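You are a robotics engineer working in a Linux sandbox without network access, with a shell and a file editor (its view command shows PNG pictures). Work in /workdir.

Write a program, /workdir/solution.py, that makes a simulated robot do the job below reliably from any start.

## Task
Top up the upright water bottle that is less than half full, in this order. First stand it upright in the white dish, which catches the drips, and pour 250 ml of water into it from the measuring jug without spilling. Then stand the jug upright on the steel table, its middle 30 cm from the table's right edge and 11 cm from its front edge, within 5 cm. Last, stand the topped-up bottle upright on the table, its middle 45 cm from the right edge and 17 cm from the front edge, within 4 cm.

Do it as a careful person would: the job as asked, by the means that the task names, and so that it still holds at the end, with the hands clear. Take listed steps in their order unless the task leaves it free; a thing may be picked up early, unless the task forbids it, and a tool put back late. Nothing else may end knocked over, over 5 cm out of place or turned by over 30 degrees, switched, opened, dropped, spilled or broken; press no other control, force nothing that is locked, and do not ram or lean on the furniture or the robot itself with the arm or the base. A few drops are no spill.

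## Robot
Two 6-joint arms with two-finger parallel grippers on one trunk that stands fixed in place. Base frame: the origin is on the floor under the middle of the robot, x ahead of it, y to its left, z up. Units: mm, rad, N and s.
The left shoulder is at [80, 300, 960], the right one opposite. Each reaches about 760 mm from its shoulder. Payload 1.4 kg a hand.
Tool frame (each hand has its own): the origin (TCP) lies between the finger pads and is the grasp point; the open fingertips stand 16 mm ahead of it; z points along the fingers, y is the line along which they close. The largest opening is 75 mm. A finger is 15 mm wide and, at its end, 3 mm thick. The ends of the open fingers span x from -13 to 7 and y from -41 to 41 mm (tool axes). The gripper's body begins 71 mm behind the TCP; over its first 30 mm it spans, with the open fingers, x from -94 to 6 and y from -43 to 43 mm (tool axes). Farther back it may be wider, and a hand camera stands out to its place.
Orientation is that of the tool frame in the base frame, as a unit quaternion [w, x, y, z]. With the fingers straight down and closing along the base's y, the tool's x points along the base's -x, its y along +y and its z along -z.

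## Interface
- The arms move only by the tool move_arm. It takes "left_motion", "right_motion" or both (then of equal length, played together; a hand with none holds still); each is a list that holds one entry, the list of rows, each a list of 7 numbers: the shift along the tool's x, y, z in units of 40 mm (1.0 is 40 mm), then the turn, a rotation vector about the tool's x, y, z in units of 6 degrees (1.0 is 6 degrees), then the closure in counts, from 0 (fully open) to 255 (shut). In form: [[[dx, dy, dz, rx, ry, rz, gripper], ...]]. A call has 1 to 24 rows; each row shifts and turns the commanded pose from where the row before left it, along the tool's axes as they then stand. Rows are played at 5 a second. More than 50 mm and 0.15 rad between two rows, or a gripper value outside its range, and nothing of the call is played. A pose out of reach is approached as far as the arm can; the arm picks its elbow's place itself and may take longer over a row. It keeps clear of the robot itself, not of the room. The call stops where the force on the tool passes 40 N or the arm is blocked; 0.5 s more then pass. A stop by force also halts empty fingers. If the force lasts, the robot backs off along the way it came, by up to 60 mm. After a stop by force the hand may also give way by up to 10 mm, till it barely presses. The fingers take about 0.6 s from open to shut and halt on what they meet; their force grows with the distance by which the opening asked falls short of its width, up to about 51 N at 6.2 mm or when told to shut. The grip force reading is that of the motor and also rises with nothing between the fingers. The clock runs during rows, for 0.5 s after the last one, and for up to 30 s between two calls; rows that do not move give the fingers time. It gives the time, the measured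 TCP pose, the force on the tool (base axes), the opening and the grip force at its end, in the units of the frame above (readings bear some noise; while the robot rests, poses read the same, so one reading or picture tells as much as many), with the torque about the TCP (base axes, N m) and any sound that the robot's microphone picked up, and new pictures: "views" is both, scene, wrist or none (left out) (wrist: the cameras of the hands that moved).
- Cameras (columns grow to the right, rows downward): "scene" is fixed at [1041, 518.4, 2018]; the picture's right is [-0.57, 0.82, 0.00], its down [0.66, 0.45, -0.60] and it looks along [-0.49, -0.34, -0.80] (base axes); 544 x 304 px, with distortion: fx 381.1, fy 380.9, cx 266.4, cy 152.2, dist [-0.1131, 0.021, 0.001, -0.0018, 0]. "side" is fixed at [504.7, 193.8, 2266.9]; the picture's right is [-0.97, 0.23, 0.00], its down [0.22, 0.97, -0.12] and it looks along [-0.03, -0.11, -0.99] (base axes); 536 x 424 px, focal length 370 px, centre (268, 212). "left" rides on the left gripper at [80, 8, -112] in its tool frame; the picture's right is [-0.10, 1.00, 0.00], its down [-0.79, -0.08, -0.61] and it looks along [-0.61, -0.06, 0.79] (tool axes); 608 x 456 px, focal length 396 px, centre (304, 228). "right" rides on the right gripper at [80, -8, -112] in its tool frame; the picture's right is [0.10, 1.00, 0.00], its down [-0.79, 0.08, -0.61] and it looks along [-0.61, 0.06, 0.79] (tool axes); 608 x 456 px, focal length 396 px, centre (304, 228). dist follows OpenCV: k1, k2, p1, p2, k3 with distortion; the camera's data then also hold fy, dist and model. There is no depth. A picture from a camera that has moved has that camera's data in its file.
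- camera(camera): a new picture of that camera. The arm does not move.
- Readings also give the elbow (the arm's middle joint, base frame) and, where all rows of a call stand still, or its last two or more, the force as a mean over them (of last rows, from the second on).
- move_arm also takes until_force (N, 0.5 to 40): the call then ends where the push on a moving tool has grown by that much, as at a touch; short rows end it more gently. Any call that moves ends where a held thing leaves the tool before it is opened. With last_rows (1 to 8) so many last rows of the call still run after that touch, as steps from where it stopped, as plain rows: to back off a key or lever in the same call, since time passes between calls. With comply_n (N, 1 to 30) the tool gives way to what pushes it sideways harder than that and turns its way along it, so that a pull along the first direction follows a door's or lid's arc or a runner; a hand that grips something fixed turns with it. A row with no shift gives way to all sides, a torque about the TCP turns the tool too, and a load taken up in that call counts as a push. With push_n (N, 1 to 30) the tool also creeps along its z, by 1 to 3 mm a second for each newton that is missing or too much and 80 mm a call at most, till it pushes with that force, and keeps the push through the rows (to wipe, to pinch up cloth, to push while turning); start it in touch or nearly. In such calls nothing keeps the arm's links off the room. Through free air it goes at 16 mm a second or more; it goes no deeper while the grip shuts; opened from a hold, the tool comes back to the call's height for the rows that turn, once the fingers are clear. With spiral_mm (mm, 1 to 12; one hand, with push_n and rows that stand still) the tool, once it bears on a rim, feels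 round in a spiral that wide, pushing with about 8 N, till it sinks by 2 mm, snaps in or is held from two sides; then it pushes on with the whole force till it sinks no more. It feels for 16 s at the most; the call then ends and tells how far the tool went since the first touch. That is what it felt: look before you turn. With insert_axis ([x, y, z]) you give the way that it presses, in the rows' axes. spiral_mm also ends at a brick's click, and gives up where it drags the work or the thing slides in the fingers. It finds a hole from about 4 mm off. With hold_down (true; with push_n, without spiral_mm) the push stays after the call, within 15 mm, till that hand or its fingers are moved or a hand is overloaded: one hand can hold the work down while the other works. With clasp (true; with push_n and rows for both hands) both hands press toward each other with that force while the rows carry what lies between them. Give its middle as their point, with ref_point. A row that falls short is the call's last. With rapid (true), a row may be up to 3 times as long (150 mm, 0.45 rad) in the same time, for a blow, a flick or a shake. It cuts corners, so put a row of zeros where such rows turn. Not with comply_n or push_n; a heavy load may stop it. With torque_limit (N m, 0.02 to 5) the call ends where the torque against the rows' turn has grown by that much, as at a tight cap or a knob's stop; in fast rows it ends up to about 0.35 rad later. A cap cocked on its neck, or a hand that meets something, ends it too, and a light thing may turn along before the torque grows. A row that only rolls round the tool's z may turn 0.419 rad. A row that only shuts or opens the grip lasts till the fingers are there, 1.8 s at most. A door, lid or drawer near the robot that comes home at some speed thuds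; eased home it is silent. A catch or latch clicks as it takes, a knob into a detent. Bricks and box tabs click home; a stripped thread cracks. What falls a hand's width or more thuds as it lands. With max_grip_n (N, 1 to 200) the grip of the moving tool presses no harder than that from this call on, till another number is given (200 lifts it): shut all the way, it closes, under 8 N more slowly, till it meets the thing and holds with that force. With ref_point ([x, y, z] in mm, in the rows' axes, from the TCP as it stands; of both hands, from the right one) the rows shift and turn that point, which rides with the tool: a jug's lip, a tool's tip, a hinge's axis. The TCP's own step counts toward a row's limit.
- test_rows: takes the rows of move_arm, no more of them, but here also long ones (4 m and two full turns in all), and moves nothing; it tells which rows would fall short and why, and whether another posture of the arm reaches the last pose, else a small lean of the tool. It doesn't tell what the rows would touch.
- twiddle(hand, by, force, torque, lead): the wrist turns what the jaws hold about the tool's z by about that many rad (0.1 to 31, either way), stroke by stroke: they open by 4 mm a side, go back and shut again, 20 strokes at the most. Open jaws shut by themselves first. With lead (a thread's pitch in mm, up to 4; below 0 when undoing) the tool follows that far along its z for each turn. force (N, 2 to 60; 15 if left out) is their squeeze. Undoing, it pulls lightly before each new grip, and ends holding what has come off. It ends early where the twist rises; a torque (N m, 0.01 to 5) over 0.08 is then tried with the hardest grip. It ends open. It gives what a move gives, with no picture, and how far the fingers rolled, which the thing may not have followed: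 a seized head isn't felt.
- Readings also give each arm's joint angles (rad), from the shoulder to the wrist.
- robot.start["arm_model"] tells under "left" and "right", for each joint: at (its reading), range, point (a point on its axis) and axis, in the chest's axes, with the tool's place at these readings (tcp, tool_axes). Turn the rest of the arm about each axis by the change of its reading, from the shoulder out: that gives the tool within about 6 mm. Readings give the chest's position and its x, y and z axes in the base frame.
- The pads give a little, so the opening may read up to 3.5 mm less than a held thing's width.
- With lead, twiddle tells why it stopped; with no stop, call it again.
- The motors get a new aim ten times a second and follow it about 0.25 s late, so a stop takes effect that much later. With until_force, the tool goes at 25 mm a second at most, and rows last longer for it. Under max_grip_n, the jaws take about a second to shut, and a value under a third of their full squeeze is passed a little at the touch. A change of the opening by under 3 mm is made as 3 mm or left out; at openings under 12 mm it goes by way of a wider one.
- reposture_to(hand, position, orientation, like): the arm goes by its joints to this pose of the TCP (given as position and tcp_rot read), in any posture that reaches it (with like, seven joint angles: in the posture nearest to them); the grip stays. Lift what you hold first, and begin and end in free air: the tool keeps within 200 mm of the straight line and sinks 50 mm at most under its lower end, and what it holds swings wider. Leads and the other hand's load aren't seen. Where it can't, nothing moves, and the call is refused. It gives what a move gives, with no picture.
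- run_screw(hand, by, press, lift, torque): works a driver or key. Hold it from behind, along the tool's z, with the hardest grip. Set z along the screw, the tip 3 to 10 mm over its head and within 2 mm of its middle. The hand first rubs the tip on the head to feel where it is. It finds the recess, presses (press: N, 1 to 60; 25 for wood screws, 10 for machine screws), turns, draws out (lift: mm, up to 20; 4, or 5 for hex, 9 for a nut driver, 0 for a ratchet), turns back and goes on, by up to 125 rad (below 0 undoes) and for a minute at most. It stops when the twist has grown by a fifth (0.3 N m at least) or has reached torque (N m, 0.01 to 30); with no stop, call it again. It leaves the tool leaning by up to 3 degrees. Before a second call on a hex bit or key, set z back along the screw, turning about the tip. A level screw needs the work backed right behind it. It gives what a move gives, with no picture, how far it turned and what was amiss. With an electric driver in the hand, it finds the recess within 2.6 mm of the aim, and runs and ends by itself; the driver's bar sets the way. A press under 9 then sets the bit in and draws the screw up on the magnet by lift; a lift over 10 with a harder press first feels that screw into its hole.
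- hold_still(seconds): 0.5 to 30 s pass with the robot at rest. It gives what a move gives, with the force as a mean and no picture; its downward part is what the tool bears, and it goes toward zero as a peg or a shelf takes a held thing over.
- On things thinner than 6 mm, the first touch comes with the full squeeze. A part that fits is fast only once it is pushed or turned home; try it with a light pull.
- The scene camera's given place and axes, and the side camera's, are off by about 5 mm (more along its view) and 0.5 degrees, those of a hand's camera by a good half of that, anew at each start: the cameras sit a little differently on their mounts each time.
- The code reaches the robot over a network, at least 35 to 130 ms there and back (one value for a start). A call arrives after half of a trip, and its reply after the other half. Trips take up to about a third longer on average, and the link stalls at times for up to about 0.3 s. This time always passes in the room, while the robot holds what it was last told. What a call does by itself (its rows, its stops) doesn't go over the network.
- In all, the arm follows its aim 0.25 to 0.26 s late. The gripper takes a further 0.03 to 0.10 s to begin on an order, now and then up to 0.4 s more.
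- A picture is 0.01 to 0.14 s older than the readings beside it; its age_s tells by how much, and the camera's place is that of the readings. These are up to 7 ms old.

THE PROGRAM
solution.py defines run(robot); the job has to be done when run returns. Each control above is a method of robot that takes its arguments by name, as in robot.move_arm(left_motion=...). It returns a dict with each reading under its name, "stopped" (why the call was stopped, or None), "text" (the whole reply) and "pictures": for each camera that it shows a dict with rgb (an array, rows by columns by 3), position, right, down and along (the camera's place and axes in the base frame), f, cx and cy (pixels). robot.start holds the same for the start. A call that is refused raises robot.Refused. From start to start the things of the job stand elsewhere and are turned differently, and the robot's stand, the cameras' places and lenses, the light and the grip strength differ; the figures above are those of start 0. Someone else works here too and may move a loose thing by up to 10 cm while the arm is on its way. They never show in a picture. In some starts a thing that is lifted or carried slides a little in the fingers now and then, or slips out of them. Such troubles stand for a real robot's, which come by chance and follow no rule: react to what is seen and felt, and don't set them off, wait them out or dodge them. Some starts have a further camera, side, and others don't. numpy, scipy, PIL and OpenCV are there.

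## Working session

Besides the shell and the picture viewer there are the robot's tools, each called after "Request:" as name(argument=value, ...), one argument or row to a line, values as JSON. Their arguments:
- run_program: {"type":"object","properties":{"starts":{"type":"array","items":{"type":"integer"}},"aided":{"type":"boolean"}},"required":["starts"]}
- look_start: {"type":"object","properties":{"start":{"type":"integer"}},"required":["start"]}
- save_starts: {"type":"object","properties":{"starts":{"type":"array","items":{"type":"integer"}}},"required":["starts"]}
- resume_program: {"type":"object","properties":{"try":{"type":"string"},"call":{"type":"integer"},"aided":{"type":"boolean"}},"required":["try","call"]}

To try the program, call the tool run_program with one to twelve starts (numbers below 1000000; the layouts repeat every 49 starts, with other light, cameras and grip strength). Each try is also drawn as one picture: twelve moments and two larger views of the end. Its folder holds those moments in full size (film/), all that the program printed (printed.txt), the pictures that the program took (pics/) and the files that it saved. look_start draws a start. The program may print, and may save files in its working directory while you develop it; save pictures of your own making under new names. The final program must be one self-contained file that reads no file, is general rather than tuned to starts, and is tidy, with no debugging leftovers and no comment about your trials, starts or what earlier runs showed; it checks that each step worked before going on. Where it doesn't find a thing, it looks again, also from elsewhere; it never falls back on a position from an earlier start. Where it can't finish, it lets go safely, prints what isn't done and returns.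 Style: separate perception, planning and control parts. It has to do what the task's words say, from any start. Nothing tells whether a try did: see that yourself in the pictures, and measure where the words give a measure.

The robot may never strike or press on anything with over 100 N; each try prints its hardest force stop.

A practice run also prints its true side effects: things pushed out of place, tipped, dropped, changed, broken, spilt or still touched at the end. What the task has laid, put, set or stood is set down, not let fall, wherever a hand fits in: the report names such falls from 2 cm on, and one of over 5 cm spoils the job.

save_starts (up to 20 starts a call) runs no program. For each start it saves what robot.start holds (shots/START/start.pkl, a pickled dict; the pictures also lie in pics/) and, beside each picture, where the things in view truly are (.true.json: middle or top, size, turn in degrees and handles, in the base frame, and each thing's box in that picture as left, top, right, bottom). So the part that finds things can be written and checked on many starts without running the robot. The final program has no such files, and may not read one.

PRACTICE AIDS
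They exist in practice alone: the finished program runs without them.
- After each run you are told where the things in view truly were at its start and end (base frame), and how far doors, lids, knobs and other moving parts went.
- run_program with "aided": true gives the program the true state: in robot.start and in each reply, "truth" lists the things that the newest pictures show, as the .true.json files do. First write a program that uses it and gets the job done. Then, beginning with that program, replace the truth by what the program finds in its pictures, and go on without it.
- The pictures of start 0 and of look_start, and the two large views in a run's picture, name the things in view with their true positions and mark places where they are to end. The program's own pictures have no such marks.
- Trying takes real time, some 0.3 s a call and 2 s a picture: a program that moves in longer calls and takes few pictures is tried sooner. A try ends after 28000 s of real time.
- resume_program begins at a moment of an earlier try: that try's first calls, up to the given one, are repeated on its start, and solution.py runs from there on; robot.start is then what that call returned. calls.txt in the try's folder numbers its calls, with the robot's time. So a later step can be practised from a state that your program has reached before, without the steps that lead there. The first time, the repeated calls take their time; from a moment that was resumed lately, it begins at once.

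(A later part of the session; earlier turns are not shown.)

```bash
cd /workdir; cat src/55_lookout*; cat t46.py t47.py
```

```text
WORK_LOW, WORK_HIGH = np.array([10.0, 70.0, 0.0]), np.array([310.0, 850.0, 0.0])  # from the table's corner


def rating(fit):
    return fit.score * min(fit.share / 0.7, 1) ** 0.5 if fit else -1


class Gauge:
    """Reads the water level in the bottle. The water shows lighter up to the far edge of its surface."""
    LEVELS = np.arange(12.0, 212.0)
    ARC = rad(np.arange(-50, 51, 5))

    def __init__(self):
        self.votes = np.zeros(len(self.LEVELS))
        self.first = self.level = None
        self.arcs = self.reference = self.reference_level = None

    def _arcs(self, frame):
        """For each level, the edge of the surface that shows uppermost."""
        eye = origin(inverse(frame))
        angles = bearing(eye) + np.pi * (eye[2] > self.LEVELS)[:, None] + self.ARC
        radii = BOTTLE.radius_at(self.LEVELS) - BOTTLE.WALL
        return apply(frame, heading(angles) * radii[:, None, None] + self.LEVELS[:, None, None] * UP)

    @staticmethod
    def _lightness(picture, arcs):
        return picture.sample(picture.pixels(arcs))[..., :2].mean(-1)

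    @staticmethod
    def _steps(lightness):
        """How much lighter it is just below each level than just above."""
        kernel = np.r_[np.ones(5), 0, -np.ones(5)][:, None] / 5
        return cv2.filter2D(lightness, -1, kernel, borderType=cv2.BORDER_REPLICATE)

    def note(self, picture, frame, blockers):
        """Counts one more picture toward the level before pouring."""
        if self.first is None:
            arcs = self._arcs(frame)
            seen = cv2.erode(np.uint8(picture.sees(arcs, blockers)), np.ones((11, 1)))
            self.votes += np.median(self._steps(self._lightness(picture, arcs)) * seen, 1) / norm(origin(frame)) ** 2
            self.level = self.LEVELS[np.argmax(self.votes * (self.LEVELS < 130))]

    def start(self, picture, frame):
        """Takes the picture that later ones from the same place are compared with."""
        self.first = self.level if self.first is None else self.first
        self.arcs, self.reference_level = self._arcs(frame), self.level
        self.reference = picture

    def read(self, picture):
        exposure = np.median((picture.log - self.reference.log)[::4, ::4, :2][picture.clear[::4, ::4]])
        change = self._lightness(picture, self.arcs) - self._lightness(self.reference, self.arcs) - exposure
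        amounts = np.abs(np.median(change, 1))
        above = self.LEVELS > self.reference_level
        votes = np.cumsum((np.minimum(amounts, 0.14) - 0.07) * above) + 5 * self._steps(amounts[:, None])[:, 0] * above
        near = (self.LEVELS >= max(self.level - 5, self.reference_level)) & (self.LEVELS <= self.level + 16)
        best = np.argmax(np.where(near, votes, -np.inf))
        self.level = self.LEVELS[best] if votes[best] > 0.3 else self.LEVELS[near][0]

    @property
    def poured(self):
        return 0.0 if self.first is None else BOTTLE.volume(self.level) - BOTTLE.volume(self.first)


class Lookout:
    """Brings the world up to date with pictures from the hand cameras."""
    FAIR = {"table": 0.26, "dish": 0.28, "bottle": 0.17, "jug": 0.17}  # scores of a fit that is believed
    NEW = {"table": 0.33, "dish": 0.36, "bottle": 0.28, "jug": 0.23}  # ratings of one in a new place
    SURE = {"dish": 0.45, "bottle": 0.34, "jug": 0.3}  # and of one that needs no search for a better
    NUDGE = 130.0  # how far from its place a thing is sought again
    STARTLING = 4.5  # standard deviations

    def __init__(self, robot, world):
        self.robot, self.world, self.gauge = robot, world, Gauge()
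        self.yaw_votes = np.zeros(len(YAWS))

    def picture(self, limb, scale=1.0):
        return Picture(limb.hand, self.robot.camera(camera=limb.hand)["pictures"][limb.hand], limb.opening, scale)

    def find_table(self, limb):
        """Seeks the table's front right corner. Tells whether it was seen."""
        world, picture = self.world, self.picture(limb)
        frame, spread = world.forecast(limb, world.table)
        spread[:2, :2] /= 4
        fit = max((fit_shape(picture, CORNER, frame @ pose(offset), spread, self._blockers(limb, world.table))
                   for offset in lattice((-60, 0, 60), (-60, 0, 60))), key=rating)
        if rating(fit) > self.NEW["table"]:
            world.absorb(limb, world.table, fit)
            world.table.found = True
        return world.table.found

    def look(self, limb, things):
        """Takes a picture and tells which of the things it shows. Known ones go first, for they tell
        where the camera is."""
        picture = self.picture(limb)
        known, new = ([thing for thing in things if thing.found == found] for found in (True, False))
        seen = [thing for thing in known if self.locate(limb, picture, thing)]
        self.track(limb, picture, self.world.table)
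        return seen + [thing for thing in new if self.locate(limb, picture, thing)]

    def glance(self, limb, thing):
        """A look at what lies right before the limb's own fingers."""
        return self.track(limb, self.picture(limb, 0.5), thing)

    def track(self, limb, picture, thing, tries=3, least=0.0):
        """Refines a thing's pose where it is expected. Gives the fit's score, or 0 if it wasn't seen there."""
        fit = self._fit_in_place(limb, picture, thing, thing.shape, tries)
        if not fit or fit.score < max(self.FAIR[thing.name], least) or fit.surprise > self.STARTLING:
            return 0.0
        self.world.absorb(limb, thing, fit)
        return fit.score

    def locate(self, limb, picture, thing):
        """Like track, but also finds a thing that is new, has been moved or has slid in the fingers."""
        world = self.world
        if thing.sure and picture.sees(apply(inverse(limb.camera()) @ thing.pose, thing.shape.skin)).mean() < 0.35:
            return False
        shape = BARE_JUG if thing is world.jug and not thing.holder else thing.shape
        fit = self._fit_in_place(limb, picture, thing, shape, 3) if thing.found else None
        fit = None if fit and fit.share < 0.3 else fit
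        anew = bool(fit) and fit.surprise > self.STARTLING
        if anew or rating(fit) < self.SURE[thing.name]:
            other = self._fit_slid(limb, picture, thing) if thing.holder else self._search(limb, picture, thing, shape)
            if rating(other) > max(rating(fit) + 0.03, self.NEW[thing.name]):
                fit = self._refit(limb, picture, thing, shape, other) if thing.found else None
                anew = rating(fit) < rating(other) - 0.04 or fit.surprise > self.STARTLING
                fit = other if anew else fit
        if rating(fit) < (self.NEW if anew else self.FAIR)[thing.name]:
            return False
        if anew and thing.sure and not thing.holder and apart(origin(limb.camera() @ fit.frame), thing.spot) < 15:
            return True
        if anew:
            self._restart(limb, thing, fit)
        if shape is BARE_JUG:
            self._find_handle(limb, picture, fit)
            fit = self._refit(limb, picture, thing, thing.shape, fit, level=True) or fit
        world.absorb(limb, thing, fit)
        thing.sighted(origin(limb.camera()), anew)
        if thing is world.bottle and thing.sure:
            self.gauge.note(picture, inverse(limb.camera()) @ thing.pose, self._blockers(limb, thing))
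        return True

    def _blockers(self, limb, thing):
        world, back = self.world, inverse(limb.camera())
        opaque = [other for other in (world.dish, world.bottle) if other.found and other is not thing]
        return [(world.other(limb).balls(), back)] + [(other.shape, back @ other.pose) for other in opaque]

    def _fit_in_place(self, limb, picture, thing, shape, tries):
        """With no tries, the contours are only drawn to the nearest edges."""
        frame, spread = self.world.forecast(limb, thing)
        blockers = self._blockers(limb, thing)
        if not tries:
            return refine_fit(picture, shape, frame, spread, np.zeros(6), blockers)
        return fit_shape(picture, shape, frame, spread, blockers, tries)

    def _refit(self, limb, picture, thing, shape, fit, level=False):
        """A fit once more, under the present estimate. A round thing's turn is taken from that."""
        frame, spread = self.world.forecast(limb, thing)
        turn = standing((0, 0, 0), yaw_of(inverse(fit.frame) @ frame) if level or shape.ROUND else 0.0)
        return refine_fit(picture, shape, frame, spread, step_between(frame, fit.frame @ turn),
                          self._blockers(limb, thing))

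    def _fit_slid(self, limb, picture, thing):
        frame, spread = self.world.forecast(limb, thing)
        return fit_shape(picture, thing.shape, frame, spread + thing.slide(3), self._blockers(limb, thing), tries=5)

    def _search(self, limb, picture, thing, shape):
        world, blockers = self.world, self._blockers(limb, thing)
        low, high = world.table.spot + WORK_LOW, world.table.spot + WORK_HIGH
        if thing.found and thing.first_eye is None:
            low, high = np.maximum(low, thing.spot - self.NUDGE), np.minimum(high, thing.spot + self.NUDGE)
        turn = np.degrees(np.sqrt(np.linalg.eigvalsh(world.forecast(limb, world.table)[1][3:, 3:]).max()))
        fits = []
        for frame in scan(picture, shape, inverse(limb.camera()) @ pose(UP * TABLE_HEIGHT), low, high, blockers, 4):
            spread = variances(3, (turn, turn, 0.1))
            spread[:3, :3] += np.outer(*[origin(inverse(frame)) * 0.02] * 2)
            fit = fit_shape(picture, shape, frame, spread, blockers, tries=2)
            if fit and fit.share > 0.55 and tinted_share(picture, shape, fit.frame, blockers) > 0.8:
                fits.append(fit)
        return max(fits, key=rating, default=None)

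    def _restart(self, limb, thing, fit):
        """Lets go of the earlier estimate of a thing's pose."""
        if thing.holder:
            self.world.loosen(thing, thing.slide(3))
            return
        frame = limb.camera() @ fit.frame
        if thing is self.world.jug:
            thing.shape, self.yaw_votes = BARE_JUG, 0 * self.yaw_votes
        self.world.stand(thing, origin(frame), yaw_of(frame), 40)

    def _find_handle(self, limb, picture, fit):
        """Notes how the standing jug is turned, once the pictures of it agree on that."""
        jug = self.world.jug
        if jug.shape is JUG and not jug.sure:
            self.yaw_votes = 0.25 * (np.abs(wrap(YAWS - yaw_of(jug.pose))) < rad(15))
        unturned = fit.frame @ standing((0, 0, 0), -yaw_of(limb.camera() @ fit.frame))
        self.yaw_votes = 0.7 * self.yaw_votes + yaw_votes(picture, unturned, self._blockers(limb, jug))
        yaw = YAWS[np.argmax(self.yaw_votes)]
        lead = self.yaw_votes.max() - self.yaw_votes[np.abs(wrap(YAWS - yaw)) > rad(24)].max()
        if lead > 0.3 and (jug.shape is BARE_JUG or abs(wrap(yaw - yaw_of(jug.pose))) > rad(10)):
            jug.shape = JUG
            self.world.turn(jug, yaw, 5)


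"cache the pour pictures as samples on far and near arcs"
from rec import *
LEV=np.arange(12.,212.);ARC=rad(np.arange(-70,71,5))
def arcs(F):
    eye=origin(inverse(F));r=BOTTLE.radius_at(LEV)-1.5
    return [apply(F,heading(bearing(eye)+k*np.pi+ARC)*r[:,None,None]+LEV[:,None,None]*UP) for k in (1,0)]
D={}
for d in sys.argv[1:]:
    R=record('runs/'+d);ns=[n for n,E in R['est'].items() if E['where'].startswith('_look')]
    refs=[n for n,E in R['est'].items() if E['where'].startswith('_approach')]
    if not ns:continue
    ref=refs[0];ns=[n for n in ns if len(refs)<2 or n<refs[1]]
    E=R['est'][ref];F=inverse(E['cam'])@E['poses']['bottle'];A=arcs(F);P0=pic(R,ref);out=[]
    for n in [ref]+ns:
        P=pic(R,n);ex=np.median((P.log-P0.log)[::4,::4][P.clear[::4,::4]],0)
        out.append(np.array([P.sample(P.pixels(a))-ex for a in A]))
    D[d]=dict(ns=[ref]+ns,S=np.array(out),F=F,old=[R['est'][n]['level'] for n in [ref]+ns])
pickle.dump(D,open('/tmp/t46.pkl','wb'))
from dev import *
D=pickle.load(open('/tmp/t46.pkl','rb'));LEV=np.arange(12.,212.)
def steps(x,w=4):return cv2.filter2D(np.ascontiguousarray(x,np.float32),-1,np.r_[np.ones(w),0,-np.ones(w)][:,None]/w,borderType=cv2.BORDER_REPLICATE)
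rows=[]
for d,e in D.items():
    S=e['S'][-24:];S0=e['S'][0];ims=[]
    for name,ch in (('rg',np.array([.5,.5,0])),('g-b',np.array([0,1.5,-1.5]))):
        X=S@ch;X0=S0@ch;c=.12
        for k,(arc,sign,diff) in enumerate([(0,1,1),(0,1,0),(1,-1,1),(1,-1,0)]):
            M=np.array([np.clip(sign*steps(x[arc]-diff*X0[arc]),-c,c).mean(1) for x in X]).T/c
            M=np.pad(M,((0,0),(24-M.shape[1],0)))
            im=cv2.resize(np.uint8(np.clip(M[::-1][:150]*300,0,255)),None,fx=9,fy=1.5,interpolation=cv2.INTER_NEAREST)
            cv2.putText(im,f"{d[-7:]} {name} {['far d','far','near d','near'][k]}",(2,12),0,.42,255,1,cv2.LINE_AA);ims.append(np.pad(im,3,constant_values=128))
    rows.append(np.hstack(ims))
cv2.imwrite('v/a.png',np.vstack(rows))
```

```bash
cd /workdir; cat src/85_pour*
```

```text
# ======================================================================================
# Control: pouring
# ======================================================================================

class Pour:
    """Tilts the lifted jug about its lip, which the watching camera keeps over the bottle's mouth,
    until the level in the bottle has risen by the amount."""
    FLOW, LEAST_FLOW = 13.0, 4.0  # ml for each s
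    BEAT, AFTERFLOW = 1.1, 0.6  # the time of one step and one picture, and for which a stream runs on
    LARGEST_RELEASE, SHORTFALL = 25.0, 10.0
    TILTS = rad([28, 45, 65])  # at first, midway and near the end
    BACK = 35.0  # of the lip from the mouth, before and after

    def __init__(self, hands):
        self.hands, self.world, self.lookout, self.gauge = hands, hands.world, hands.lookout, hands.lookout.gauge
        self.jug, self.bottle = self.world.jug, self.world.bottle
        self.limb = self.jug.holder
        self.arm, self.watcher = hands.arms[self.limb], self.world.other(self.limb)
        self.azimuth = hands.handler.pouring_azimuth(self.bottle.spot)[0]
        self.tilt = self.dry_tilt = self.TILTS[0]  # up to the latter no water runs
        self.poured_before = self.gauge.poured
        self.water = None  # what the jug held before any was poured, known once it runs
        self.usual_score, self.blind_looks = 0.0, 0

    def run(self):
        self._approach()
        try:
            for _ in range(3):
                self._stream()
                self._pause()
                if self.gauge.poured > AMOUNT - self.SHORTFALL:
                    break
        finally:
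            if self.hands.holds(self.limb):
                self._aim(self.tilt - rad(8))
                self._aim(self.tilt, self.BACK)

    def _pose(self, tilt, back=0.0):
        return Handler.pouring_pose(apply(self.bottle.pose, BOTTLE.MOUTH), self.azimuth, tilt, back)

    def _approach(self):
        """Brings the jug near, and finds how it lies to the bottle from ahead and then from the side."""
        self._watch(rad(5), line_between(self.jug.pose, self._pose(self.tilt, self.BACK), 3))
        self._check_bottle()
        self.limb.centre = self._centre()
        self.hands.carry(self.jug, self._pose(self.tilt, self.BACK))
        self._check_bottle()
        shunned = []
        for _ in range(3):
            self._watch(rad(60), shunned=shunned)
            if self.jug in self._check_bottle():
                break
            shunned.append(origin(self.watcher.camera()))
        else:
            raise Setback("the jug's lip is not to be seen")
        self._aim(self.tilt)
        self.gauge.start(self.lookout.picture(self.watcher), inverse(self.watcher.camera()) @ self.bottle.pose)

    def _watch(self, angle, way=(), shunned=()):
        """Takes the watcher to a view from this angle off the spout's direction."""
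        def liking(eyes):
            sights = eyes - apply(self.bottle.pose, BOTTLE.MOUTH)
            return 1.5 * wrap(bearing(sights) - self.azimuth - angle) ** 2 + ((sights[:, 2] - 60) / 120) ** 2

        first, middle, last = (self._pose(tilt) for tilt in self.TILTS)
        frames = [self.jug.pose, *way, first, last]
        bottle = apply(self.bottle.pose, np.concatenate([circle(30, height, 5)[0] for height in (60, 120, 180, 233)]))
        sights = [bottle, bottle, apply(first, JUG.rim[0]), apply(middle, JUG.skin), apply(last, JUG.rim[0])]
        self.hands.watch(self.limb, [frame @ inverse(self.jug.frame) for frame in frames],
                         [(self.jug, frame) for frame in frames], sights, liking, shunned)

    def _check_bottle(self):
        before = self.bottle.spot
        seen = self.hands.check(self.jug, self.bottle)
        if self.bottle not in seen or apart(before, self.bottle.spot) > 20:
            self.bottle.sure = self.world.dish.sure = False
            raise Setback("the bottle is not where it was")
        return seen

    def _stream(self):
        """Tilts on, and more slowly toward the end, till the water on its way makes up the amount."""
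        record = [(self.world.clock - self.BEAT, self.gauge.poured)]
        for _ in range(80):
            miss = self._look()
            record = record[-2:] + [(self.world.clock, self.gauge.poured)]
            flow = max(record[-1][1] - record[0][1], 0) / (record[-1][0] - record[0][0])
            missing = AMOUNT - self.gauge.poured
            if missing < flow * self.AFTERFLOW + 2:
                return
            self._check_water()
            wanted = np.clip(missing / 5, self.LEAST_FLOW, self.FLOW)
            release = np.clip(wanted * self.BEAT + 0.9 * (wanted - flow), 0, self.LARGEST_RELEASE)
            tilt = max(JUG.brimming_tilt(JUG.capacity(self.tilt) - release), min(self.tilt + rad(4), self.dry_tilt))
            self._aim(tilt if miss < 5 or tilt <= self.dry_tilt else self.tilt)
        raise Setback("the pouring takes too long")

    def _check_water(self):
        """Makes sure that what leaves the jug arrives in the bottle."""
        accounted = JUG.capacity(self.tilt) + self.gauge.poured
        if self.water is None and self.gauge.poured > self.poured_before + 30:
            self.water = accounted
        if accounted < (self.water - 80 if self.water else AMOUNT - 20) or self.tilt > rad(88):
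            raise Setback("the level in the bottle doesn't rise")

    def _pause(self):
        """Ends the stream, lets the last drops fall and reads the calm level."""
        self.dry_tilt = self.tilt - rad(3)
        self._aim(self.tilt - rad(7))
        for _ in range(2):
            self._aim(self.tilt)
            self._look()

    def _look(self):
        """Follows the bottle, the jug and the level. Gives how far the lip is off its place."""
        lookout, watcher = self.lookout, self.watcher
        if not self.hands.holds(self.limb):
            raise Setback("the jug has slipped out")
        picture = lookout.picture(watcher)
        if not lookout.track(watcher, picture, self.bottle, tries=0):
            self._check_bottle()
        score = lookout.track(watcher, picture, self.jug, tries=0, least=0.8 * self.usual_score)
        seen = score or lookout.locate(watcher, picture, self.jug)
        self.usual_score, self.blind_looks = score, 0 if seen else self.blind_looks + 1
        if self.blind_looks > 3:
            raise Setback("the jug's lip is not to be seen")
        self.gauge.read(picture)
        return apart(apply(self.jug.pose, JUG.LIP), apply(self._pose(self.tilt), JUG.LIP))

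    def _centre(self):
        """Where the jug's weight hangs in the tool; the water runs toward the spout as it tilts."""
        return apply(self.jug.frame, Handler.CENTRES["jug"] + (25 * self.tilt, 0, 0))

    def _aim(self, tilt, back=0.0):
        self.tilt = max(tilt, 0.0)
        self.limb.centre = self._centre()
        self.arm.take_up(0.5)
        self.hands.lead(self.jug, self._pose(self.tilt, back),
                        weight=Handler.JUG_WEIGHT - WATER_WEIGHT * self.gauge.poured)
```

```bash
cd /workdir; cat src/90_job*
```

```text
# ======================================================================================
# The job
# ======================================================================================

class Job:
    """Takes the first step that is not done, judged by what the cameras have seen, until none is left."""
    ZONES = [("right", 300), ("right", 570), ("left", 620), ("left", 350), ("left", 780), ("right", 160)]
    MOST_TRIES = 7  # of each step

    def __init__(self, robot):
        self.robot, self.world = robot, World(robot.start)
        self.hands = Hands(robot, self.world)
        self.handler, self.lookout, self.gauge = self.hands.handler, self.hands.lookout, self.hands.lookout.gauge
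        self.layout = Layout(self.world, self.handler)
        self.looked_from = []

    def run(self):
        tries, step = Counter(), self.hands.rise
        while step and tries[step.__name__] < self.MOST_TRIES:
            tries[step.__name__] += 1
            if not self.attempt(step) and not self.free_hands():
                break
            step = self.next_step()
        self.free_hands()
        undone = self.undone()
        print("Not done: " + "; ".join(undone) if undone else f"Done: poured {self.gauge.poured:.0f} ml.")

    def attempt(self, step, *arguments):
        """Tells whether the step went through."""
        try:
            step(*arguments)
            return True
        except (Setback, self.robot.Refused) as trouble:
            print(f"Setback: {trouble}")
            return False

    def free_hands(self):
        """Tells whether both hands have put down what they held."""
        for limb in self.world.limbs.values():
            any(self.attempt(self.hands.free, limb) for _ in range(3))
        return not self.hands.grips

    # ----- the state of the job

    def next_step(self):
        world = self.world
        if not world.table.found:
            return self.find_table
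        if world.jug.holder:
            return self.stand_jug if self.is_filled() else self.pour
        if not all(thing.sure for thing in world.loose):
            return self.find_things
        in_dish = world.over_dish(world.bottle.spot)
        if not self.is_filled():
            if not in_dish:
                return self.dish_step(pouring=True) or self.stand_bottle_in_dish
            if self.handler.pouring_azimuth(world.bottle.spot)[1] > 1.5:
                return self.stand_bottle_on_table
        if not self.is_filled() or not self.is_jug_placed():
            return self.take_jug if self.handler.handle_strain(world.jug.pose) < 0.5 else self.turn_jug
        if not self.is_bottle_placed():
            return self.stand_bottle_on_table if in_dish else self.dish_step() or self.stand_bottle_on_table
        return None if self.is_dish_home() else self.dish_step(bottle_stays=True)

    def dish_step(self, pouring=False, bottle_stays=False):
        """The step that moves the dish, where one is needed."""
        spot = self.layout.dish_spot(pouring, bottle_stays)
        return None if spot is None else lambda: self.move_dish(spot)

    def undone(self):
        checks = [(self.is_filled(), f"the pouring ({self.gauge.poured:.0f} ml are in)"),
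                  (self.is_jug_placed(), "standing the jug at its place"),
                  (self.is_bottle_placed(), "standing the bottle at its place"),
                  (norm(self.layout.drawn) < DISH_LEEWAY, "putting the dish back")]
        return [name for done, name in checks if not done]

    def is_filled(self):
        return self.gauge.poured > AMOUNT - 2 * Pour.SHORTFALL

    def is_jug_placed(self):
        jug = self.world.jug
        return (jug.sure and not jug.holder
                and apart(apply(jug.pose, JUG.MIDDLE), self.world.table.spot + JUG_GOAL) < JUG_LEEWAY - 8)

    def is_bottle_placed(self):
        bottle = self.world.bottle
        return (bottle.sure and not bottle.holder and not self.world.over_dish(bottle.spot)
                and apart(bottle.spot, self.world.table.spot + BOTTLE_GOAL) < BOTTLE_LEEWAY - 2)

    def is_dish_home(self):
        return norm(self.layout.drawn) < DISH_LEEWAY - 4

    # ----- looking

    def find_table(self):
        right, corner = self.world.limbs["right"], self.world.table.spot
        self.hands.view(right, [corner + lattice((-65, 5, 75, 145), (-80, -30, 30, 90))],
                        lambda eyes: norm((eyes - corner - (45, 150, 0)) * (0.01, 0.005, 0)), self.looked_from)
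        if not self.lookout.find_table(right):
            self.looked_from.append(origin(right.camera()))
            raise Setback("the table's corner is not to be seen")

    def find_things(self):
        world = self.world
        first_time = not any(thing.found for thing in world.loose)
        eyes = []
        for count, (hand, middle) in enumerate(self.ZONES):
            if all(thing.found for thing in world.loose) and not (first_time and count < 4):
                break
            limb, zone = world.limbs[hand], lattice((30, 140, 250), middle + np.array([-110, 0, 110]), (0, 140))
            self.hands.view(limb, [world.table.spot + zone], shunned=self.looked_from)
            self.lookout.look(limb, world.loose)
            eyes.append(origin(limb.camera()))
        for thing in world.loose:
            if not thing.found:
                self.looked_from += eyes
                raise Setback(f"the {thing.name} is not to be seen")
            if not thing.sure:
                self.hands.seek(thing)

    # ----- the dish and the bottle

    def move_dish(self, spot):
        """Pinches the rim of the empty dish and slides it to a spot."""
        dish, hands = self.world.dish, self.hands
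        self.layout.moves += 1
        limb, grip, frame = self.handler.dish_stroke(spot)
        stood = hands.take(limb, dish, grip, [frame])
        try:
            for _ in range(3):
                hands.lead(dish, frame)
                hands.arms[limb].settle(3, origin(dish.frame), rounds=2)
                hands.check(dish)
                if apart(dish.spot, spot) < 3:
                    break
            hands.let_go(limb)
            self.lookout.look(self.world.other(limb), [dish])
        finally:
            self.layout.drawn += (dish.spot - stood) * (1, 1, 0)

    def stand_bottle_in_dish(self):
        bottle, dish = self.world.bottle, self.world.dish

        def place():
            return self.handler.bottle_pose(dish.spot + DISH.FLOOR)

        self.take_bottle(dish.spot + DISH.FLOOR)
        self.hands.hover(bottle, place, dish)
        self.set_down(bottle, place(), dish)

    def stand_bottle_on_table(self):
        """Where the dish is near, the bottle comes down a little off it and is then moved up to it."""
        bottle, dish = self.world.bottle, self.world.dish

        def place(gap=Layout.TOUCHING + 15):
            spot = self.layout.bottle_spot()
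            return self.handler.bottle_pose(spot + unit(spot - dish.spot) * max(gap - apart(spot, dish.spot), 0))

        self.take_bottle(self.layout.bottle_spot())
        self.hands.hover(bottle, place, dish)
        self.hands.lead(bottle, shifted(place(), UP * 10))
        self.set_down(bottle, place(gap=0), dish, self.world.jug)

    def take_bottle(self, spot):
        """Lifts the bottle, clear of the dish's wall, by the grip that suits the spot it is to go to."""
        bottle, dish = self.world.bottle, self.world.dish
        weight = BOTTLE.EMPTY_WEIGHT + WATER_WEIGHT * BOTTLE.volume(self.gauge.level)
        limb, grip = self.handler.neck_grip(spot, weight)
        self.hands.take(limb, bottle, grip, [standing(spot + UP * LIFT["bottle"] / 2, yaw_of(bottle.pose))], [dish])
        self.hands.lift(bottle, weight, dish.spot if self.world.over_dish(bottle.spot) else None)

    # ----- the jug

    def turn_jug(self):
        """Pinches the rim and slides the jug round, so that its handle comes within reach."""
        jug, limb = self.world.jug, self.handler.pourer
        grip, path = self.handler.jug_stroke()
        self.hands.take(limb, jug, grip, path[1::2])
        arm = self.hands.arms[limb]
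        arm.follow(arm.goal[None], STEADY, Handler.SLIDING_LOAD)
        self.hands.lead(jug, path)
        self.hands.let_go(limb)
        self.world.loosen(jug, variances((8, 8, 0), (0, 0, 8)))
        self.lookout.look(self.world.other(limb), [jug])

    def take_jug(self):
        jug = self.world.jug
        self.hands.take(self.handler.pourer, jug, self.handler.handle_grip, [shifted(jug.pose, UP * LIFT["jug"])])
        self.hands.lift(jug, Handler.JUG_WEIGHT - WATER_WEIGHT * self.gauge.poured)

    def pour(self):
        Pour(self.hands).run()

    def stand_jug(self):
        jug, frame = self.world.jug, self.handler.jug_pose()
        way = [*line_between(jug.pose, shifted(frame, UP * LIFT["jug"]), 3), frame]
        tools = [each @ inverse(jug.frame) for each in way] + [frame @ self.handler.handle_grip.stand_off]
        self.hands.watch(jug.holder, tools, [(jug, each) for each in way], [apply(frame, JUG.skin)])
        self.hands.check(jug, self.world.dish, self.world.bottle)
        jug.holder.centre = apply(jug.frame, Handler.CENTRES["jug"])
        self.hands.hover(jug, lambda: frame)
        self.set_down(jug, frame)

    def set_down(self, thing, frame, *near):
        watcher = self.world.other(thing.holder)
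        self.hands.put(thing, frame)
        self.lookout.look(watcher, [*near, thing])


def run(robot):
    Job(robot).run()
```

```bash
cd /workdir; cat src/60_plan*
```

```text
# ======================================================================================
# Planning: clearances, views, routes, grips and places
# ======================================================================================

LIFT = {"bottle": 62.0, "jug": 35.0}

Grip = namedtuple("Grip", "frame seat stand_off opening force widths")
Grip.__doc__ = """The tool's poses in the thing's frame (to shut at, once shut, and to come from), the
opening to come with, the squeeze, and the range of openings that tell of a good hold."""


def unease(value, comfort):
    """0 where the value is comfortable, 1 where it is nil, and more below that."""
    return np.maximum(1 - value / comfort, 0) ** 2


def best_posture(cost, draws, width, size):
    """A search by random draws that close in on the best ones."""
    for spread in np.geomspace(width, width / 5, 7):
        best = draws[np.argsort(cost(draws))[:size // 12]]
        parents = np.repeat(best, 12, 0)
        strides = RANDOM.normal(size=(len(parents), 1)) * 0.3 * (RANDOM.permutation(parents) - parents)
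        draws = np.r_[best, parents + strides + RANDOM.normal(size=parents.shape) * spread]
    return draws[np.argmin(cost(draws))]


class Room:
    """What one limb and its load have to keep clear of."""
    FURNITURE = np.array([  # boxes from the table's corner
        [(0, -600, -900), (900, 1400, 0)],  # the table
        [(-30, -600, 0), (900, -10, 60)], [(100, -600, 0), (900, 70, 900)],  # the pump and its post
        [(285, 480, 0), (900, 1400, 130)], [(340, 370, 0), (900, 1400, 130)],  # the heap of bottles
        [(395, 0, 0), (900, 1400, 280)]])
    UNSEEN = np.array([[(-70, -60, 0), (400, 950, 240)]])
    TRUNK = np.array([[(-120, -370, 0), (130, 370, 1000)], [(-60, -60, 0), (60, 60, 2000)]])

    def __init__(self, world, limb, without=(), places=(), postures=None):
        """places are (thing, pose) pairs to come, postures those that the other limb will take.
        While a thing is missing, the hand keeps above all that may stand on the table."""
        self.limb, other = limb, world.other(limb)
        boxes = self.FURNITURE if all(thing.found for thing in world.loose) else np.r_[self.FURNITURE, self.UNSEEN]
        self.boxes = np.r_[boxes + world.table.spot, self.TRUNK]
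        things = [(thing, thing.pose) for thing in world.loose
                  if thing.found and thing not in without and thing.holder is not limb]
        self.solids = [(thing.shape, inverse(frame)) for thing, frame in things + list(places)]
        postures = other.posture[None] if postures is None else postures
        balls = other.balls(postures)
        self.arm = Balls(balls.centres.reshape(-1, 3), np.tile(balls.radii, len(postures)))

    def distance(self, points, table=True):
        boxes = self.boxes if table else self.boxes[1:]
        each = points[..., None, :]
        gaps = [box_distance(np.maximum(boxes[:, 0] - each, each - boxes[:, 1])).min(-1)]
        gaps += [shape.distance(apply(back, points)) for shape, back in self.solids]
        if len(self.arm.radii):
            gaps.append((pair_distances(points, self.arm.centres) - self.arm.radii).min(-1))
        return np.min(gaps, 0)

    def clearance(self, postures, opening=75.0, table=True):
        balls = self.limb.balls(postures, opening)
        return (self.distance(balls.centres, table) - balls.radii).min(-1)

    def load_clearance(self, thing, frames):
        return self.distance(apply(frames, thing.shape.skin), table=False).min(-1)

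    def strain(self, tools, opening, weight=0.0, centre=np.zeros(3)):
        """0 for tool poses that are easily reached and free, 1 or more for those that can't be used.
        The grips are high enough to clear the table."""
        chain = self.limb.chain
        postures, misses = self.limb.solve(tools)
        margin = np.minimum(chain.margin(postures), chain.margin(postures + weight * chain.sag(postures, centre)))
        gaps = self.clearance(postures, opening, table=False)
        return np.minimum(misses / 2 + unease(margin, 0.2) + unease(gaps, 25), 10)


def pair_distances(points, others):
    return np.sqrt(np.maximum(norm(points)[..., None] ** 2 + norm(others) ** 2 - 2 * points @ others.T, 0))


NOWHERE = np.zeros((0, 6))


def from_above(eyes):
    return 1.5 * unease(eyes[:, 2] - TABLE_HEIGHT, 380)


class Scout:
    """Plans where an empty hand goes to look, and by which route."""

    def __init__(self, world):
        self.world = world

    def view(self, room, sights, liking, shunned=()):
        """A posture from which the sets of points show large, unhidden and against the bare table.
        liking rates the camera's place; shunned are places that were of no use."""
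        limb = room.limb

        def cost(postures):
            cameras = limb.camera(postures)
            eyes = origin(cameras)
            total = (3 * unease(room.clearance(postures), 70) + unease(limb.chain.margin(postures), 0.15)
                     + 0.1 * norm(postures - limb.posture))
            total += sum(self._sight_cost(room, cameras, points) for points in sights) / len(sights)
            total += sum(2 * unease(norm(eyes - eye), 200) for eye in shunned)
            return total + liking(eyes)

        best = best_posture(cost, self._aimed_postures(limb, np.concatenate(sights).mean(0)), 0.06, 360)
        return limb.posture if cost(limb.posture[None])[0] < cost(best[None])[0] + 0.15 else best

    @staticmethod
    def _aimed_postures(limb, target):
        """Random postures that have the target in the clear part of the picture."""
        azimuths, dips, rolls, distances, offsets = RANDOM.uniform(
            (-1.6, 0.1, -2.1, 260, 0.1), (1.6, 1.4, 2.1, 560, 0.45), (2500, 5)).T
        sights = tool_pose(target, bearing(target - limb.shoulder) + azimuths, dips)
        cameras = (sights @ standing(np.outer(-distances, UP), rolls + np.pi / 2)
                   @ pose(axes=rotation(np.outer(offsets, (-1, 0, 0)))))
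        postures, misses = limb.chain.solve(cameras @ inverse(limb.mount))
        return np.r_[[limb.posture], postures[(misses < 30) & (limb.chain.margin(postures) > -0.15)]]

    def _sight_cost(self, room, cameras, points):
        points = points[::max(len(points) // 20, 1)]
        eyes = origin(cameras)[:, None]
        inside = room.limb.lens.depth_in_view(apply(inverse(cameras), points))
        hidden = np.clip(1 - inside / 25, 0, 1) + np.maximum(-inside, 0) / 500
        blocked = np.clip(1 - room.arm.sight_gaps(eyes, points[::5]).min(-1) / 20, 0, 1)
        rays = points - eyes
        behind = points + rays * ((points[:, 2] - TABLE_HEIGHT) / np.maximum(-rays[..., 2], 1))[..., None]
        x, y, _ = np.moveaxis(behind - self.world.table.spot, -1, 0)
        cluttered = np.clip(np.maximum.reduce([(x - 280) / 150, -y / 300, -x / 600, (y - 1300) / 300]), 0, 1)
        distance = norm(rays.mean(1))
        return (4 * hidden.mean(1) + 2 * blocked.mean(1) + 0.8 * cluttered.mean(1)
                + distance / 400 + 4 * unease(distance, 260))

    def route(self, room, start, goal, opening):
        """Postures that lead to the goal, straight or by one or two stops, or None."""
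        def corners(stops):
            rows = np.c_[np.tile(start, (len(stops), 1)), stops, np.tile(goal, (len(stops), 1))]
            return rows.reshape(len(stops), -1, 6)

        def clearances(stops, count):
            ways, shares = corners(stops)[:, :, None], np.linspace(0, 1, count)[:, None]
            return room.clearance(ways[:, :-1] + np.diff(ways, axis=1) * shares, opening).reshape(len(stops), -1)

        def cost(stops):
            ways = corners(stops)
            return (norm(np.diff(ways, axis=1)).sum(1) + 3 * (unease(clearances(stops, 9), 40) ** 2).sum(1)
                    + 10 * unease(room.limb.chain.margin(ways[:, 1:-1]), 0.1).sum(1))

        gaps = clearances(np.zeros((1, 0)), 50)[0]
        ends = min(gaps[0], gaps[-1])
        if gaps.min() > min(30, ends - 3):
            return goal[None]
        for count in (1, 2, 2):
            shares = RANDOM.uniform(size=(300, count, 1))
            scatter = RANDOM.normal(size=(300, count, 6)) * RANDOM.uniform(0.1, 0.6, (300, 1, 1))
            draws = (start + (goal - start) * np.sort(shares, 1) + scatter).reshape(300, -1)
            stops = best_posture(cost, draws, 0.15, 72)
            if clearances(stops[None], 25).min() > min(15, ends - 5):
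                return corners(stops[None])[0, 1:]
        return None


class Handler:
    """Plans how the things are gripped, slid, carried and put."""
    NECK_HEIGHT, NECK_PITCHES, NECK_TURNS = 224.0, rad([15, 5, -5]), rad(np.arange(-60, 61, 10))
    BAR, BAR_TURN = np.array([-94.6, 0.0, 93.0]), rad(-3.9)  # of the handle, and of the fingers that lie flat on it
    CENTRES = {"dish": np.zeros(3), "bottle": np.array([0.0, 0.0, 60.0]), "jug": np.array([0.0, 0.0, 45.0])}
    JUG_WEIGHT, SLIDING_LOAD, POUR_TILTS = 7.3, 1.5, rad([25, 45, 70])
    LIP_BEHIND, LIP_CLEARANCE = 3.5, 8.0  # from the middle of the mouth, and from the bottle

    def __init__(self, world):
        self.world = world
        self.pourer = world.limbs["right"]
        frame = self._pinch(self.BAR, np.pi + self.BAR_TURN, rad(2.2), 1, rad(14)) @ pose((0, 0, 7))
        self.handle_grip = Grip(frame, frame, frame @ pose((0, 0, -80)), 42, 200, (6, 17))

    def room(self, limb, *without):
        return Room(self.world, limb, without, postures=NOWHERE)

    def _held_strain(self, room, thing, frames, grips, weight):
        return room.strain(frames @ grips, 25, weight, apply(inverse(grips), self.CENTRES[thing.name]))

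    @staticmethod
    def _pinch(point, outward, slant, side, pitch):
        """A tool that closes across a slanted wall, coming along it from one side."""
        lean = pose(axes=rotation((0, slant, 0)))
        return standing(point, outward) @ lean @ tool_pose((0, 0, 0), side * np.pi / 2, pitch)

    def _rim_pinches(self, shape, angles, sides, pitches):
        radius, height = shape.RIM
        points = heading(angles) * radius + np.outer(height - 5 * np.tan(pitches), UP)
        return self._pinch(points, angles, shape.SLANT, sides, pitches) @ pose((0, 0, 4))

    # ----- the dish

    def dish_stroke(self, spot):
        """The limb, the pinch of the rim and the end pose that best slide the dish to a spot. A far rim
        is pinched askew; the dish swings into line then, and is turned back on its way."""
        dish, options = self.world.dish, []
        angles, sides, pitches, skews = combinations(
            rad(np.arange(0, 360, 15)), (-1, 1), rad([39, 48, 58]), rad([0, 14, 28]))
        seats = self._rim_pinches(DISH, angles, sides, pitches)
        grips = pose(origin(seats), rotation(np.outer(sides * skews, UP)) @ seats[:, :3, :3])
        stand_offs = shifted(grips @ pose((0, 0, -25)), UP * 30)
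        swung, end = dish.pose @ grips @ inverse(seats), pose(spot)
        tools = [dish.pose @ stand_offs, dish.pose @ grips, line_between(swung, end, 2)[:, 0] @ seats,
                 end @ seats, end @ seats @ inverse(grips) @ stand_offs]
        for limb in self.world.limbs.values():
            room = self.room(limb, dish)
            strains = np.max([room.strain(each, 42) for each in tools], 0)
            costs = strains + 0.8 * skews + 0.1 * (pitches < rad(45)) + unease(room.load_clearance(dish, swung), 12)
            best = np.argmin(costs)
            options.append((costs[best], strains[best], limb, best))
        _, strain, limb, best = min(options, key=lambda option: option[0])
        if strain > 2:
            raise Setback("the dish is out of reach")
        return limb, Grip(grips[best], seats[best], stand_offs[best], 42, 20, (1, 14)), end

    # ----- the bottle

    def neck_grip(self, spot, weight):
        """The limb and the grip that best take the bottle to this spot."""
        bottle, options = self.world.bottle, []
        for limb in self.world.limbs.values():
            room = self.room(limb, bottle)
            for pitch in self.NECK_PITCHES:
                tools = self._neck_tools(limb, bottle.spot, pitch)
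                costs = self._neck_costs(room, bottle.spot, tools, weight)
                later = self._neck_costs(room, spot, self._neck_tools(limb, spot, pitch), weight)
                options.append((costs.min() + later.min() + 0.3 * (self.NECK_PITCHES[0] - pitch), limb,
                                inverse(bottle.pose) @ tools[np.argmin(costs)]))
        cost, limb, frame = min(options, key=lambda option: option[0])
        if cost > 8:
            raise Setback("the bottle or its place is out of reach")
        return limb, Grip(frame, frame, frame @ pose((0, 0, -80)), 75, 25, (18, 36))

    def _neck_tools(self, limb, spot, pitch):
        return tool_pose(spot + UP * self.NECK_HEIGHT, bearing(spot - limb.shoulder) + self.NECK_TURNS, pitch)

    def _neck_costs(self, room, spot, tools, weight):
        centres = apply(inverse(tools), spot + self.CENTRES["bottle"])
        azimuths = wrap(bearing(tools[:, :3, 2]) - bearing(spot - room.limb.shoulder))
        return (room.strain(tools, 75, weight, centres) + room.strain(tools @ pose((0, 0, -80)), 75)
                + 0.3 * room.strain(shifted(tools, UP * LIFT["bottle"]), 25, weight, centres) + 0.2 * azimuths ** 2)

    def bottle_pose(self, spot):
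        """The held bottle's upright pose at a spot, turned to suit the limb."""
        bottle = self.world.bottle
        limb, grip = bottle.holder, inverse(bottle.frame)
        frames = standing(spot, bearing(spot - limb.shoulder) + self.NECK_TURNS - bearing(grip[:3, 2]))
        return frames[np.argmin(self._neck_costs(self.room(limb, bottle), spot, frames @ grip, limb.weight))]

    # ----- the jug

    def handle_strain(self, frames):
        """How hard it is to lift the jug by its handle at these poses."""
        room, grip, jug = self.room(self.pourer, self.world.jug), self.handle_grip, self.world.jug
        return np.maximum.reduce([
            room.strain(frames @ grip.stand_off, grip.opening), room.strain(frames @ grip.frame, grip.opening),
            self._held_strain(room, jug, shifted(frames, UP * LIFT["jug"]), grip.frame, self.JUG_WEIGHT)])

    def jug_stroke(self):
        """A pinch of the rim, and the path on which it slides the jug so that the handle can be taken."""
        jug = self.world.jug
        room = self.room(self.pourer, jug)
        angles, sides, pitches = combinations(rad(np.r_[-135:-30:15, 45:150:15]), (-1, 1), rad([15, 25, 40, 55]))
        grips = self._rim_pinches(JUG, angles, sides, pitches)
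        strains = np.maximum(room.strain(jug.pose @ grips, 42), room.strain(jug.pose @ shifted(grips, UP * 55), 42))
        strains += 0.4 * (pitches < rad(20))
        usable = np.argsort(strains)[:np.clip((strains < 0.7).sum(), 1, 36)]
        grips, strains = grips[usable], strains[usable]

        paths, costs = self._jug_paths(room)
        totals = costs[:, None] + strains + 3 * self._held_strain(room, jug, paths[:, -1:], grips, self.SLIDING_LOAD)
        best = np.unravel_index(np.argsort(totals, None)[:80], totals.shape)
        paths, grips = paths[best[0]], grips[best[1]]
        tools = paths @ grips[:, None]
        strains = np.maximum(room.strain(tools, 10).max(1), room.strain(shifted(tools[:, -1], UP * 55), 42))
        pick = np.argmin(totals[best] + 3 * strains)
        if strains[pick] > 1 or norm(step_between(jug.pose, paths[pick, -1])) < 0.1:
            raise Setback("the jug can't be turned to the hand")
        return Grip(grips[pick], grips[pick], shifted(grips[pick], UP * 55), 42, 200, (1, 14)), paths[pick]

    def _jug_paths(self, room):
        """Ways to slide and turn the standing jug, and how ill each brings its handle to the hand."""
        jug = self.world.jug
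        toward = unit((self.pourer.shoulder - jug.spot) * (1, 1, 0))
        shifts = np.r_[np.outer((0, 40, 80), toward), [(0, -50, 0), (0, 50, 0), (50, 0, 0)]]
        picks, turns = combinations(np.arange(len(shifts)), rad(np.arange(-150, 151, 15)))
        shares = np.array([0.25, 0.5, 0.75, 1])
        paths = standing(jug.spot + shifts[picks, None] * shares[:, None], yaw_of(jug.pose) + np.outer(turns, shares))
        ends = paths[:, -1]
        left = self.handle_strain(ends)
        askew = np.abs(wrap(yaw_of(ends) - bearing(origin(ends) - self.pourer.shoulder) - np.pi / 2))
        edge = origin(ends)[:, 0] - self.world.table.spot[0]
        return paths, (2 * np.minimum(left, 1) + askew * np.where(left > 0.5, 1, 0.15) + norm(shifts[picks]) / 200
                       + 0.05 * np.abs(turns) + 2 * unease(room.load_clearance(jug, paths).min(1), 15)
                       + 2 * unease(edge - min(40, edge[0] - 25), 25))

    def jug_pose(self):
        """The pose at the jug's goal that suits the arm and leaves room for the bottle."""
        world, jug = self.world, self.world.jug
        goal = world.table.spot + JUG_GOAL
        xs, ys, turns = combinations((-25, 0, 25), (-30, -15, 0, 15), rad(np.arange(45, 150, 15)))
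        frames = standing(goal + np.c_[xs, ys, 0 * xs], bearing(goal - self.pourer.shoulder) + turns)
        frames = frames @ pose(-JUG.MIDDLE)
        room = Room(world, self.pourer, [jug], [(world.bottle, pose(world.table.spot + BOTTLE_GOAL))], NOWHERE)
        costs = (self.handle_strain(frames) + unease(room.load_clearance(jug, frames), 45) + np.hypot(xs, ys) / 60
                 + 0.1 * np.abs(turns - np.pi / 2))
        return frames[np.argmin(costs)]

    @classmethod
    def pouring_pose(cls, mouth, azimuth, tilt, back=0.0):
        """The jug with its lip over the mouth (or so far back), as low as is safely clear of the bottle."""
        turn = rotation((0, tilt, 0))
        wall = (resampled(JUG.FRONT, 2)[0] - JUG.LIP) @ turn.T - (cls.LIP_BEHIND, 0, 0)
        radii, heights = BOTTLE.samples.T
        under = np.abs(wall[:, :1]) < radii + cls.LIP_CLEARANCE / 2
        rise = np.where(under, heights - BOTTLE.MOUTH[2] - wall[:, 2:], 0).max() + cls.LIP_CLEARANCE
        lip = mouth - (cls.LIP_BEHIND + back) * heading(azimuth) + rise * UP
        return standing(lip, azimuth) @ pose(axes=turn) @ pose(-JUG.LIP)

    def pouring_azimuth(self, spot):
        """The direction in which the spout best points at a bottle on this spot, and the strain of that."""
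        turns = rad(np.arange(45, 101, 11))
        azimuths, room = bearing(spot - self.pourer.shoulder) + turns, self.room(self.pourer, *self.world.loose)
        strains = np.max([
            self._held_strain(room, self.world.jug, self.pouring_pose(spot + BOTTLE.MOUTH, azimuths, tilt),
                              self.handle_grip.frame, self.JUG_WEIGHT - 2.5 * tilt) for tilt in self.POUR_TILTS], 0)
        best = np.argmin(strains + 0.1 * np.abs(turns - rad(78)))
        return azimuths[best], strains[best]

    # ----- what is carried

    def carry_route(self, thing, start, end):
        """Poses that take a held thing from start to end, by a detour where that is easier."""
        limb = thing.holder
        room, grip = Room(self.world, limb), inverse(thing.frame)
        if apart(origin(start), origin(end)) < 40:
            return end[None]
        middle = line_between(start, end, 2)[0]
        detours = lattice((-100, -50, 0, 50), (-120, -60, 0, 60), (0, 50))
        vias = shifted(middle, detours)
        paths = np.concatenate([line_between(start, vias, 5), line_between(vias, end, 5)], 1)
        gaps = room.load_clearance(thing, paths)
        strains = self._held_strain(room, thing, paths, grip, limb.weight)
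        best = np.argmin((unease(gaps, 20) + strains).sum(1) + norm(detours) / 100)
        if gaps[best].min() < min(0, gaps[best, 0], gaps[best, -1]) - 3:
            raise Setback(f"there is no free way for the {thing.name}")
        return paths[best]


class Layout:
    """Plans where the dish stands for pouring and at the end, and where the bottle has room beside it.
    The dish is moved only where that is needed, and ends within its leeway."""
    TOUCHING = 93.0  # between the middles of the dish and the bottle
    BOTHER = 0.3  # the cost of moving the dish, which grows each time

    def __init__(self, world, handler):
        self.world, self.handler = world, handler
        self.drawn, self.moves = np.zeros(3), 0  # how far the robot itself has moved the dish, and how often

    def dish_spot(self, pouring, bottle_stays):
        """Where the dish should stand next, or None if it is best left where it is."""
        world, dish = self.world, self.world.dish
        spots = dish.spot + disc(160, 4)
        if bottle_stays:
            costs = self._home_costs(spots) + self._gap_costs(spots, world.bottle.spot[None])[:, 0]
        else:
            costs = self._end_costs(spots, world.table.spot + BOTTLE_GOAL + disc(BOTTLE_LEEWAY, 4)).min(1)
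        if pouring:
            costs += self._pouring_costs(spots)
        room = self.handler.room(self.handler.pourer, dish)
        gaps = np.min([room.distance(dish.spot + share * (spots - dish.spot) + UP * 35, table=False)
                       for share in (0.35, 0.7, 1)], 0) - 61
        costs[1:] += (self.BOTHER * 1.5 ** self.moves + apart(spots, dish.spot) / 1000 + unease(gaps, 12)
                      + self._standing_costs(spots, world.limbs.values(), 700)
                      + unease(apart(spots, world.table.spot + JUG_GOAL) - 90, 70))[1:]
        best = np.argmin(costs)
        return spots[best] * (1, 1, 0) + UP * TABLE_HEIGHT if best else None

    def bottle_spot(self):
        """The bottle's best spot at its goal; a free one nearby for as long as the dish is in the way."""
        world, bottle = self.world, self.world.bottle
        spots = world.table.spot + BOTTLE_GOAL + disc(130, 3)
        room = self.handler.room(self.handler.pourer, bottle, world.dish)
        limbs = [bottle.holder] if bottle.holder else world.limbs.values()
        costs = (self._end_costs(world.dish.spot[None], spots)[0] + self._standing_costs(spots, limbs, 730)
                 + 2 * unease(room.distance(spots + UP * 100, table=False) - 32, 25))
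        return spots[np.argmin(costs)]

    def _standing_costs(self, spots, limbs, reach):
        """For spots near the table's edge or near the end of the limbs' reach."""
        distances = np.min([apart(spots, limb.shoulder) for limb in limbs], 0)
        return unease(reach - distances, 50) + 2 * unease(spots[:, 0] - self.world.table.spot[0] - 35, 25)

    def _pouring_costs(self, spots):
        shoulder, dish = self.handler.pourer.shoulder, self.world.dish.spot + DISH.FLOOR
        ways, toward = np.arange(160, -41, -10), unit((shoulder - dish) * (1, 1, 0))
        strains = [self.handler.pouring_azimuth(dish + way * toward)[1] for way in ways]
        return 2 * np.interp(apart(spots, shoulder) + 6, apart(dish, shoulder) - ways, strains)

    def _home_costs(self, dishes):
        off = apart(dishes, self.world.dish.spot - self.drawn)
        return np.minimum(2 * unease(DISH_LEEWAY - off, 16), 3 + off / 100) + off / 1000

    def _gap_costs(self, dishes, bottles):
        return 3 * unease(pair_distances(dishes[:, :2], bottles[:, :2]) - self.TOUCHING, 16)

    def _end_costs(self, dishes, bottles):
        """How ill the job ends if the bottle is put on each spot while the dish stands on each. The dish
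        may be moved back after that."""
        ends = self.world.dish.spot - self.drawn + disc(DISH_LEEWAY, 4)
        back = 1.5 * self.BOTHER + (self._home_costs(ends)[:, None] + self._gap_costs(ends, bottles)).min(0)
        off = apart(bottles, self.world.table.spot + BOTTLE_GOAL)
        goal_costs = np.where(off < BOTTLE_LEEWAY - 6, 2.5 * unease(BOTTLE_LEEWAY - off, 22), 6) + off / 200
        return goal_costs + self._gap_costs(dishes, bottles) + np.minimum(self._home_costs(dishes)[:, None], back)
```

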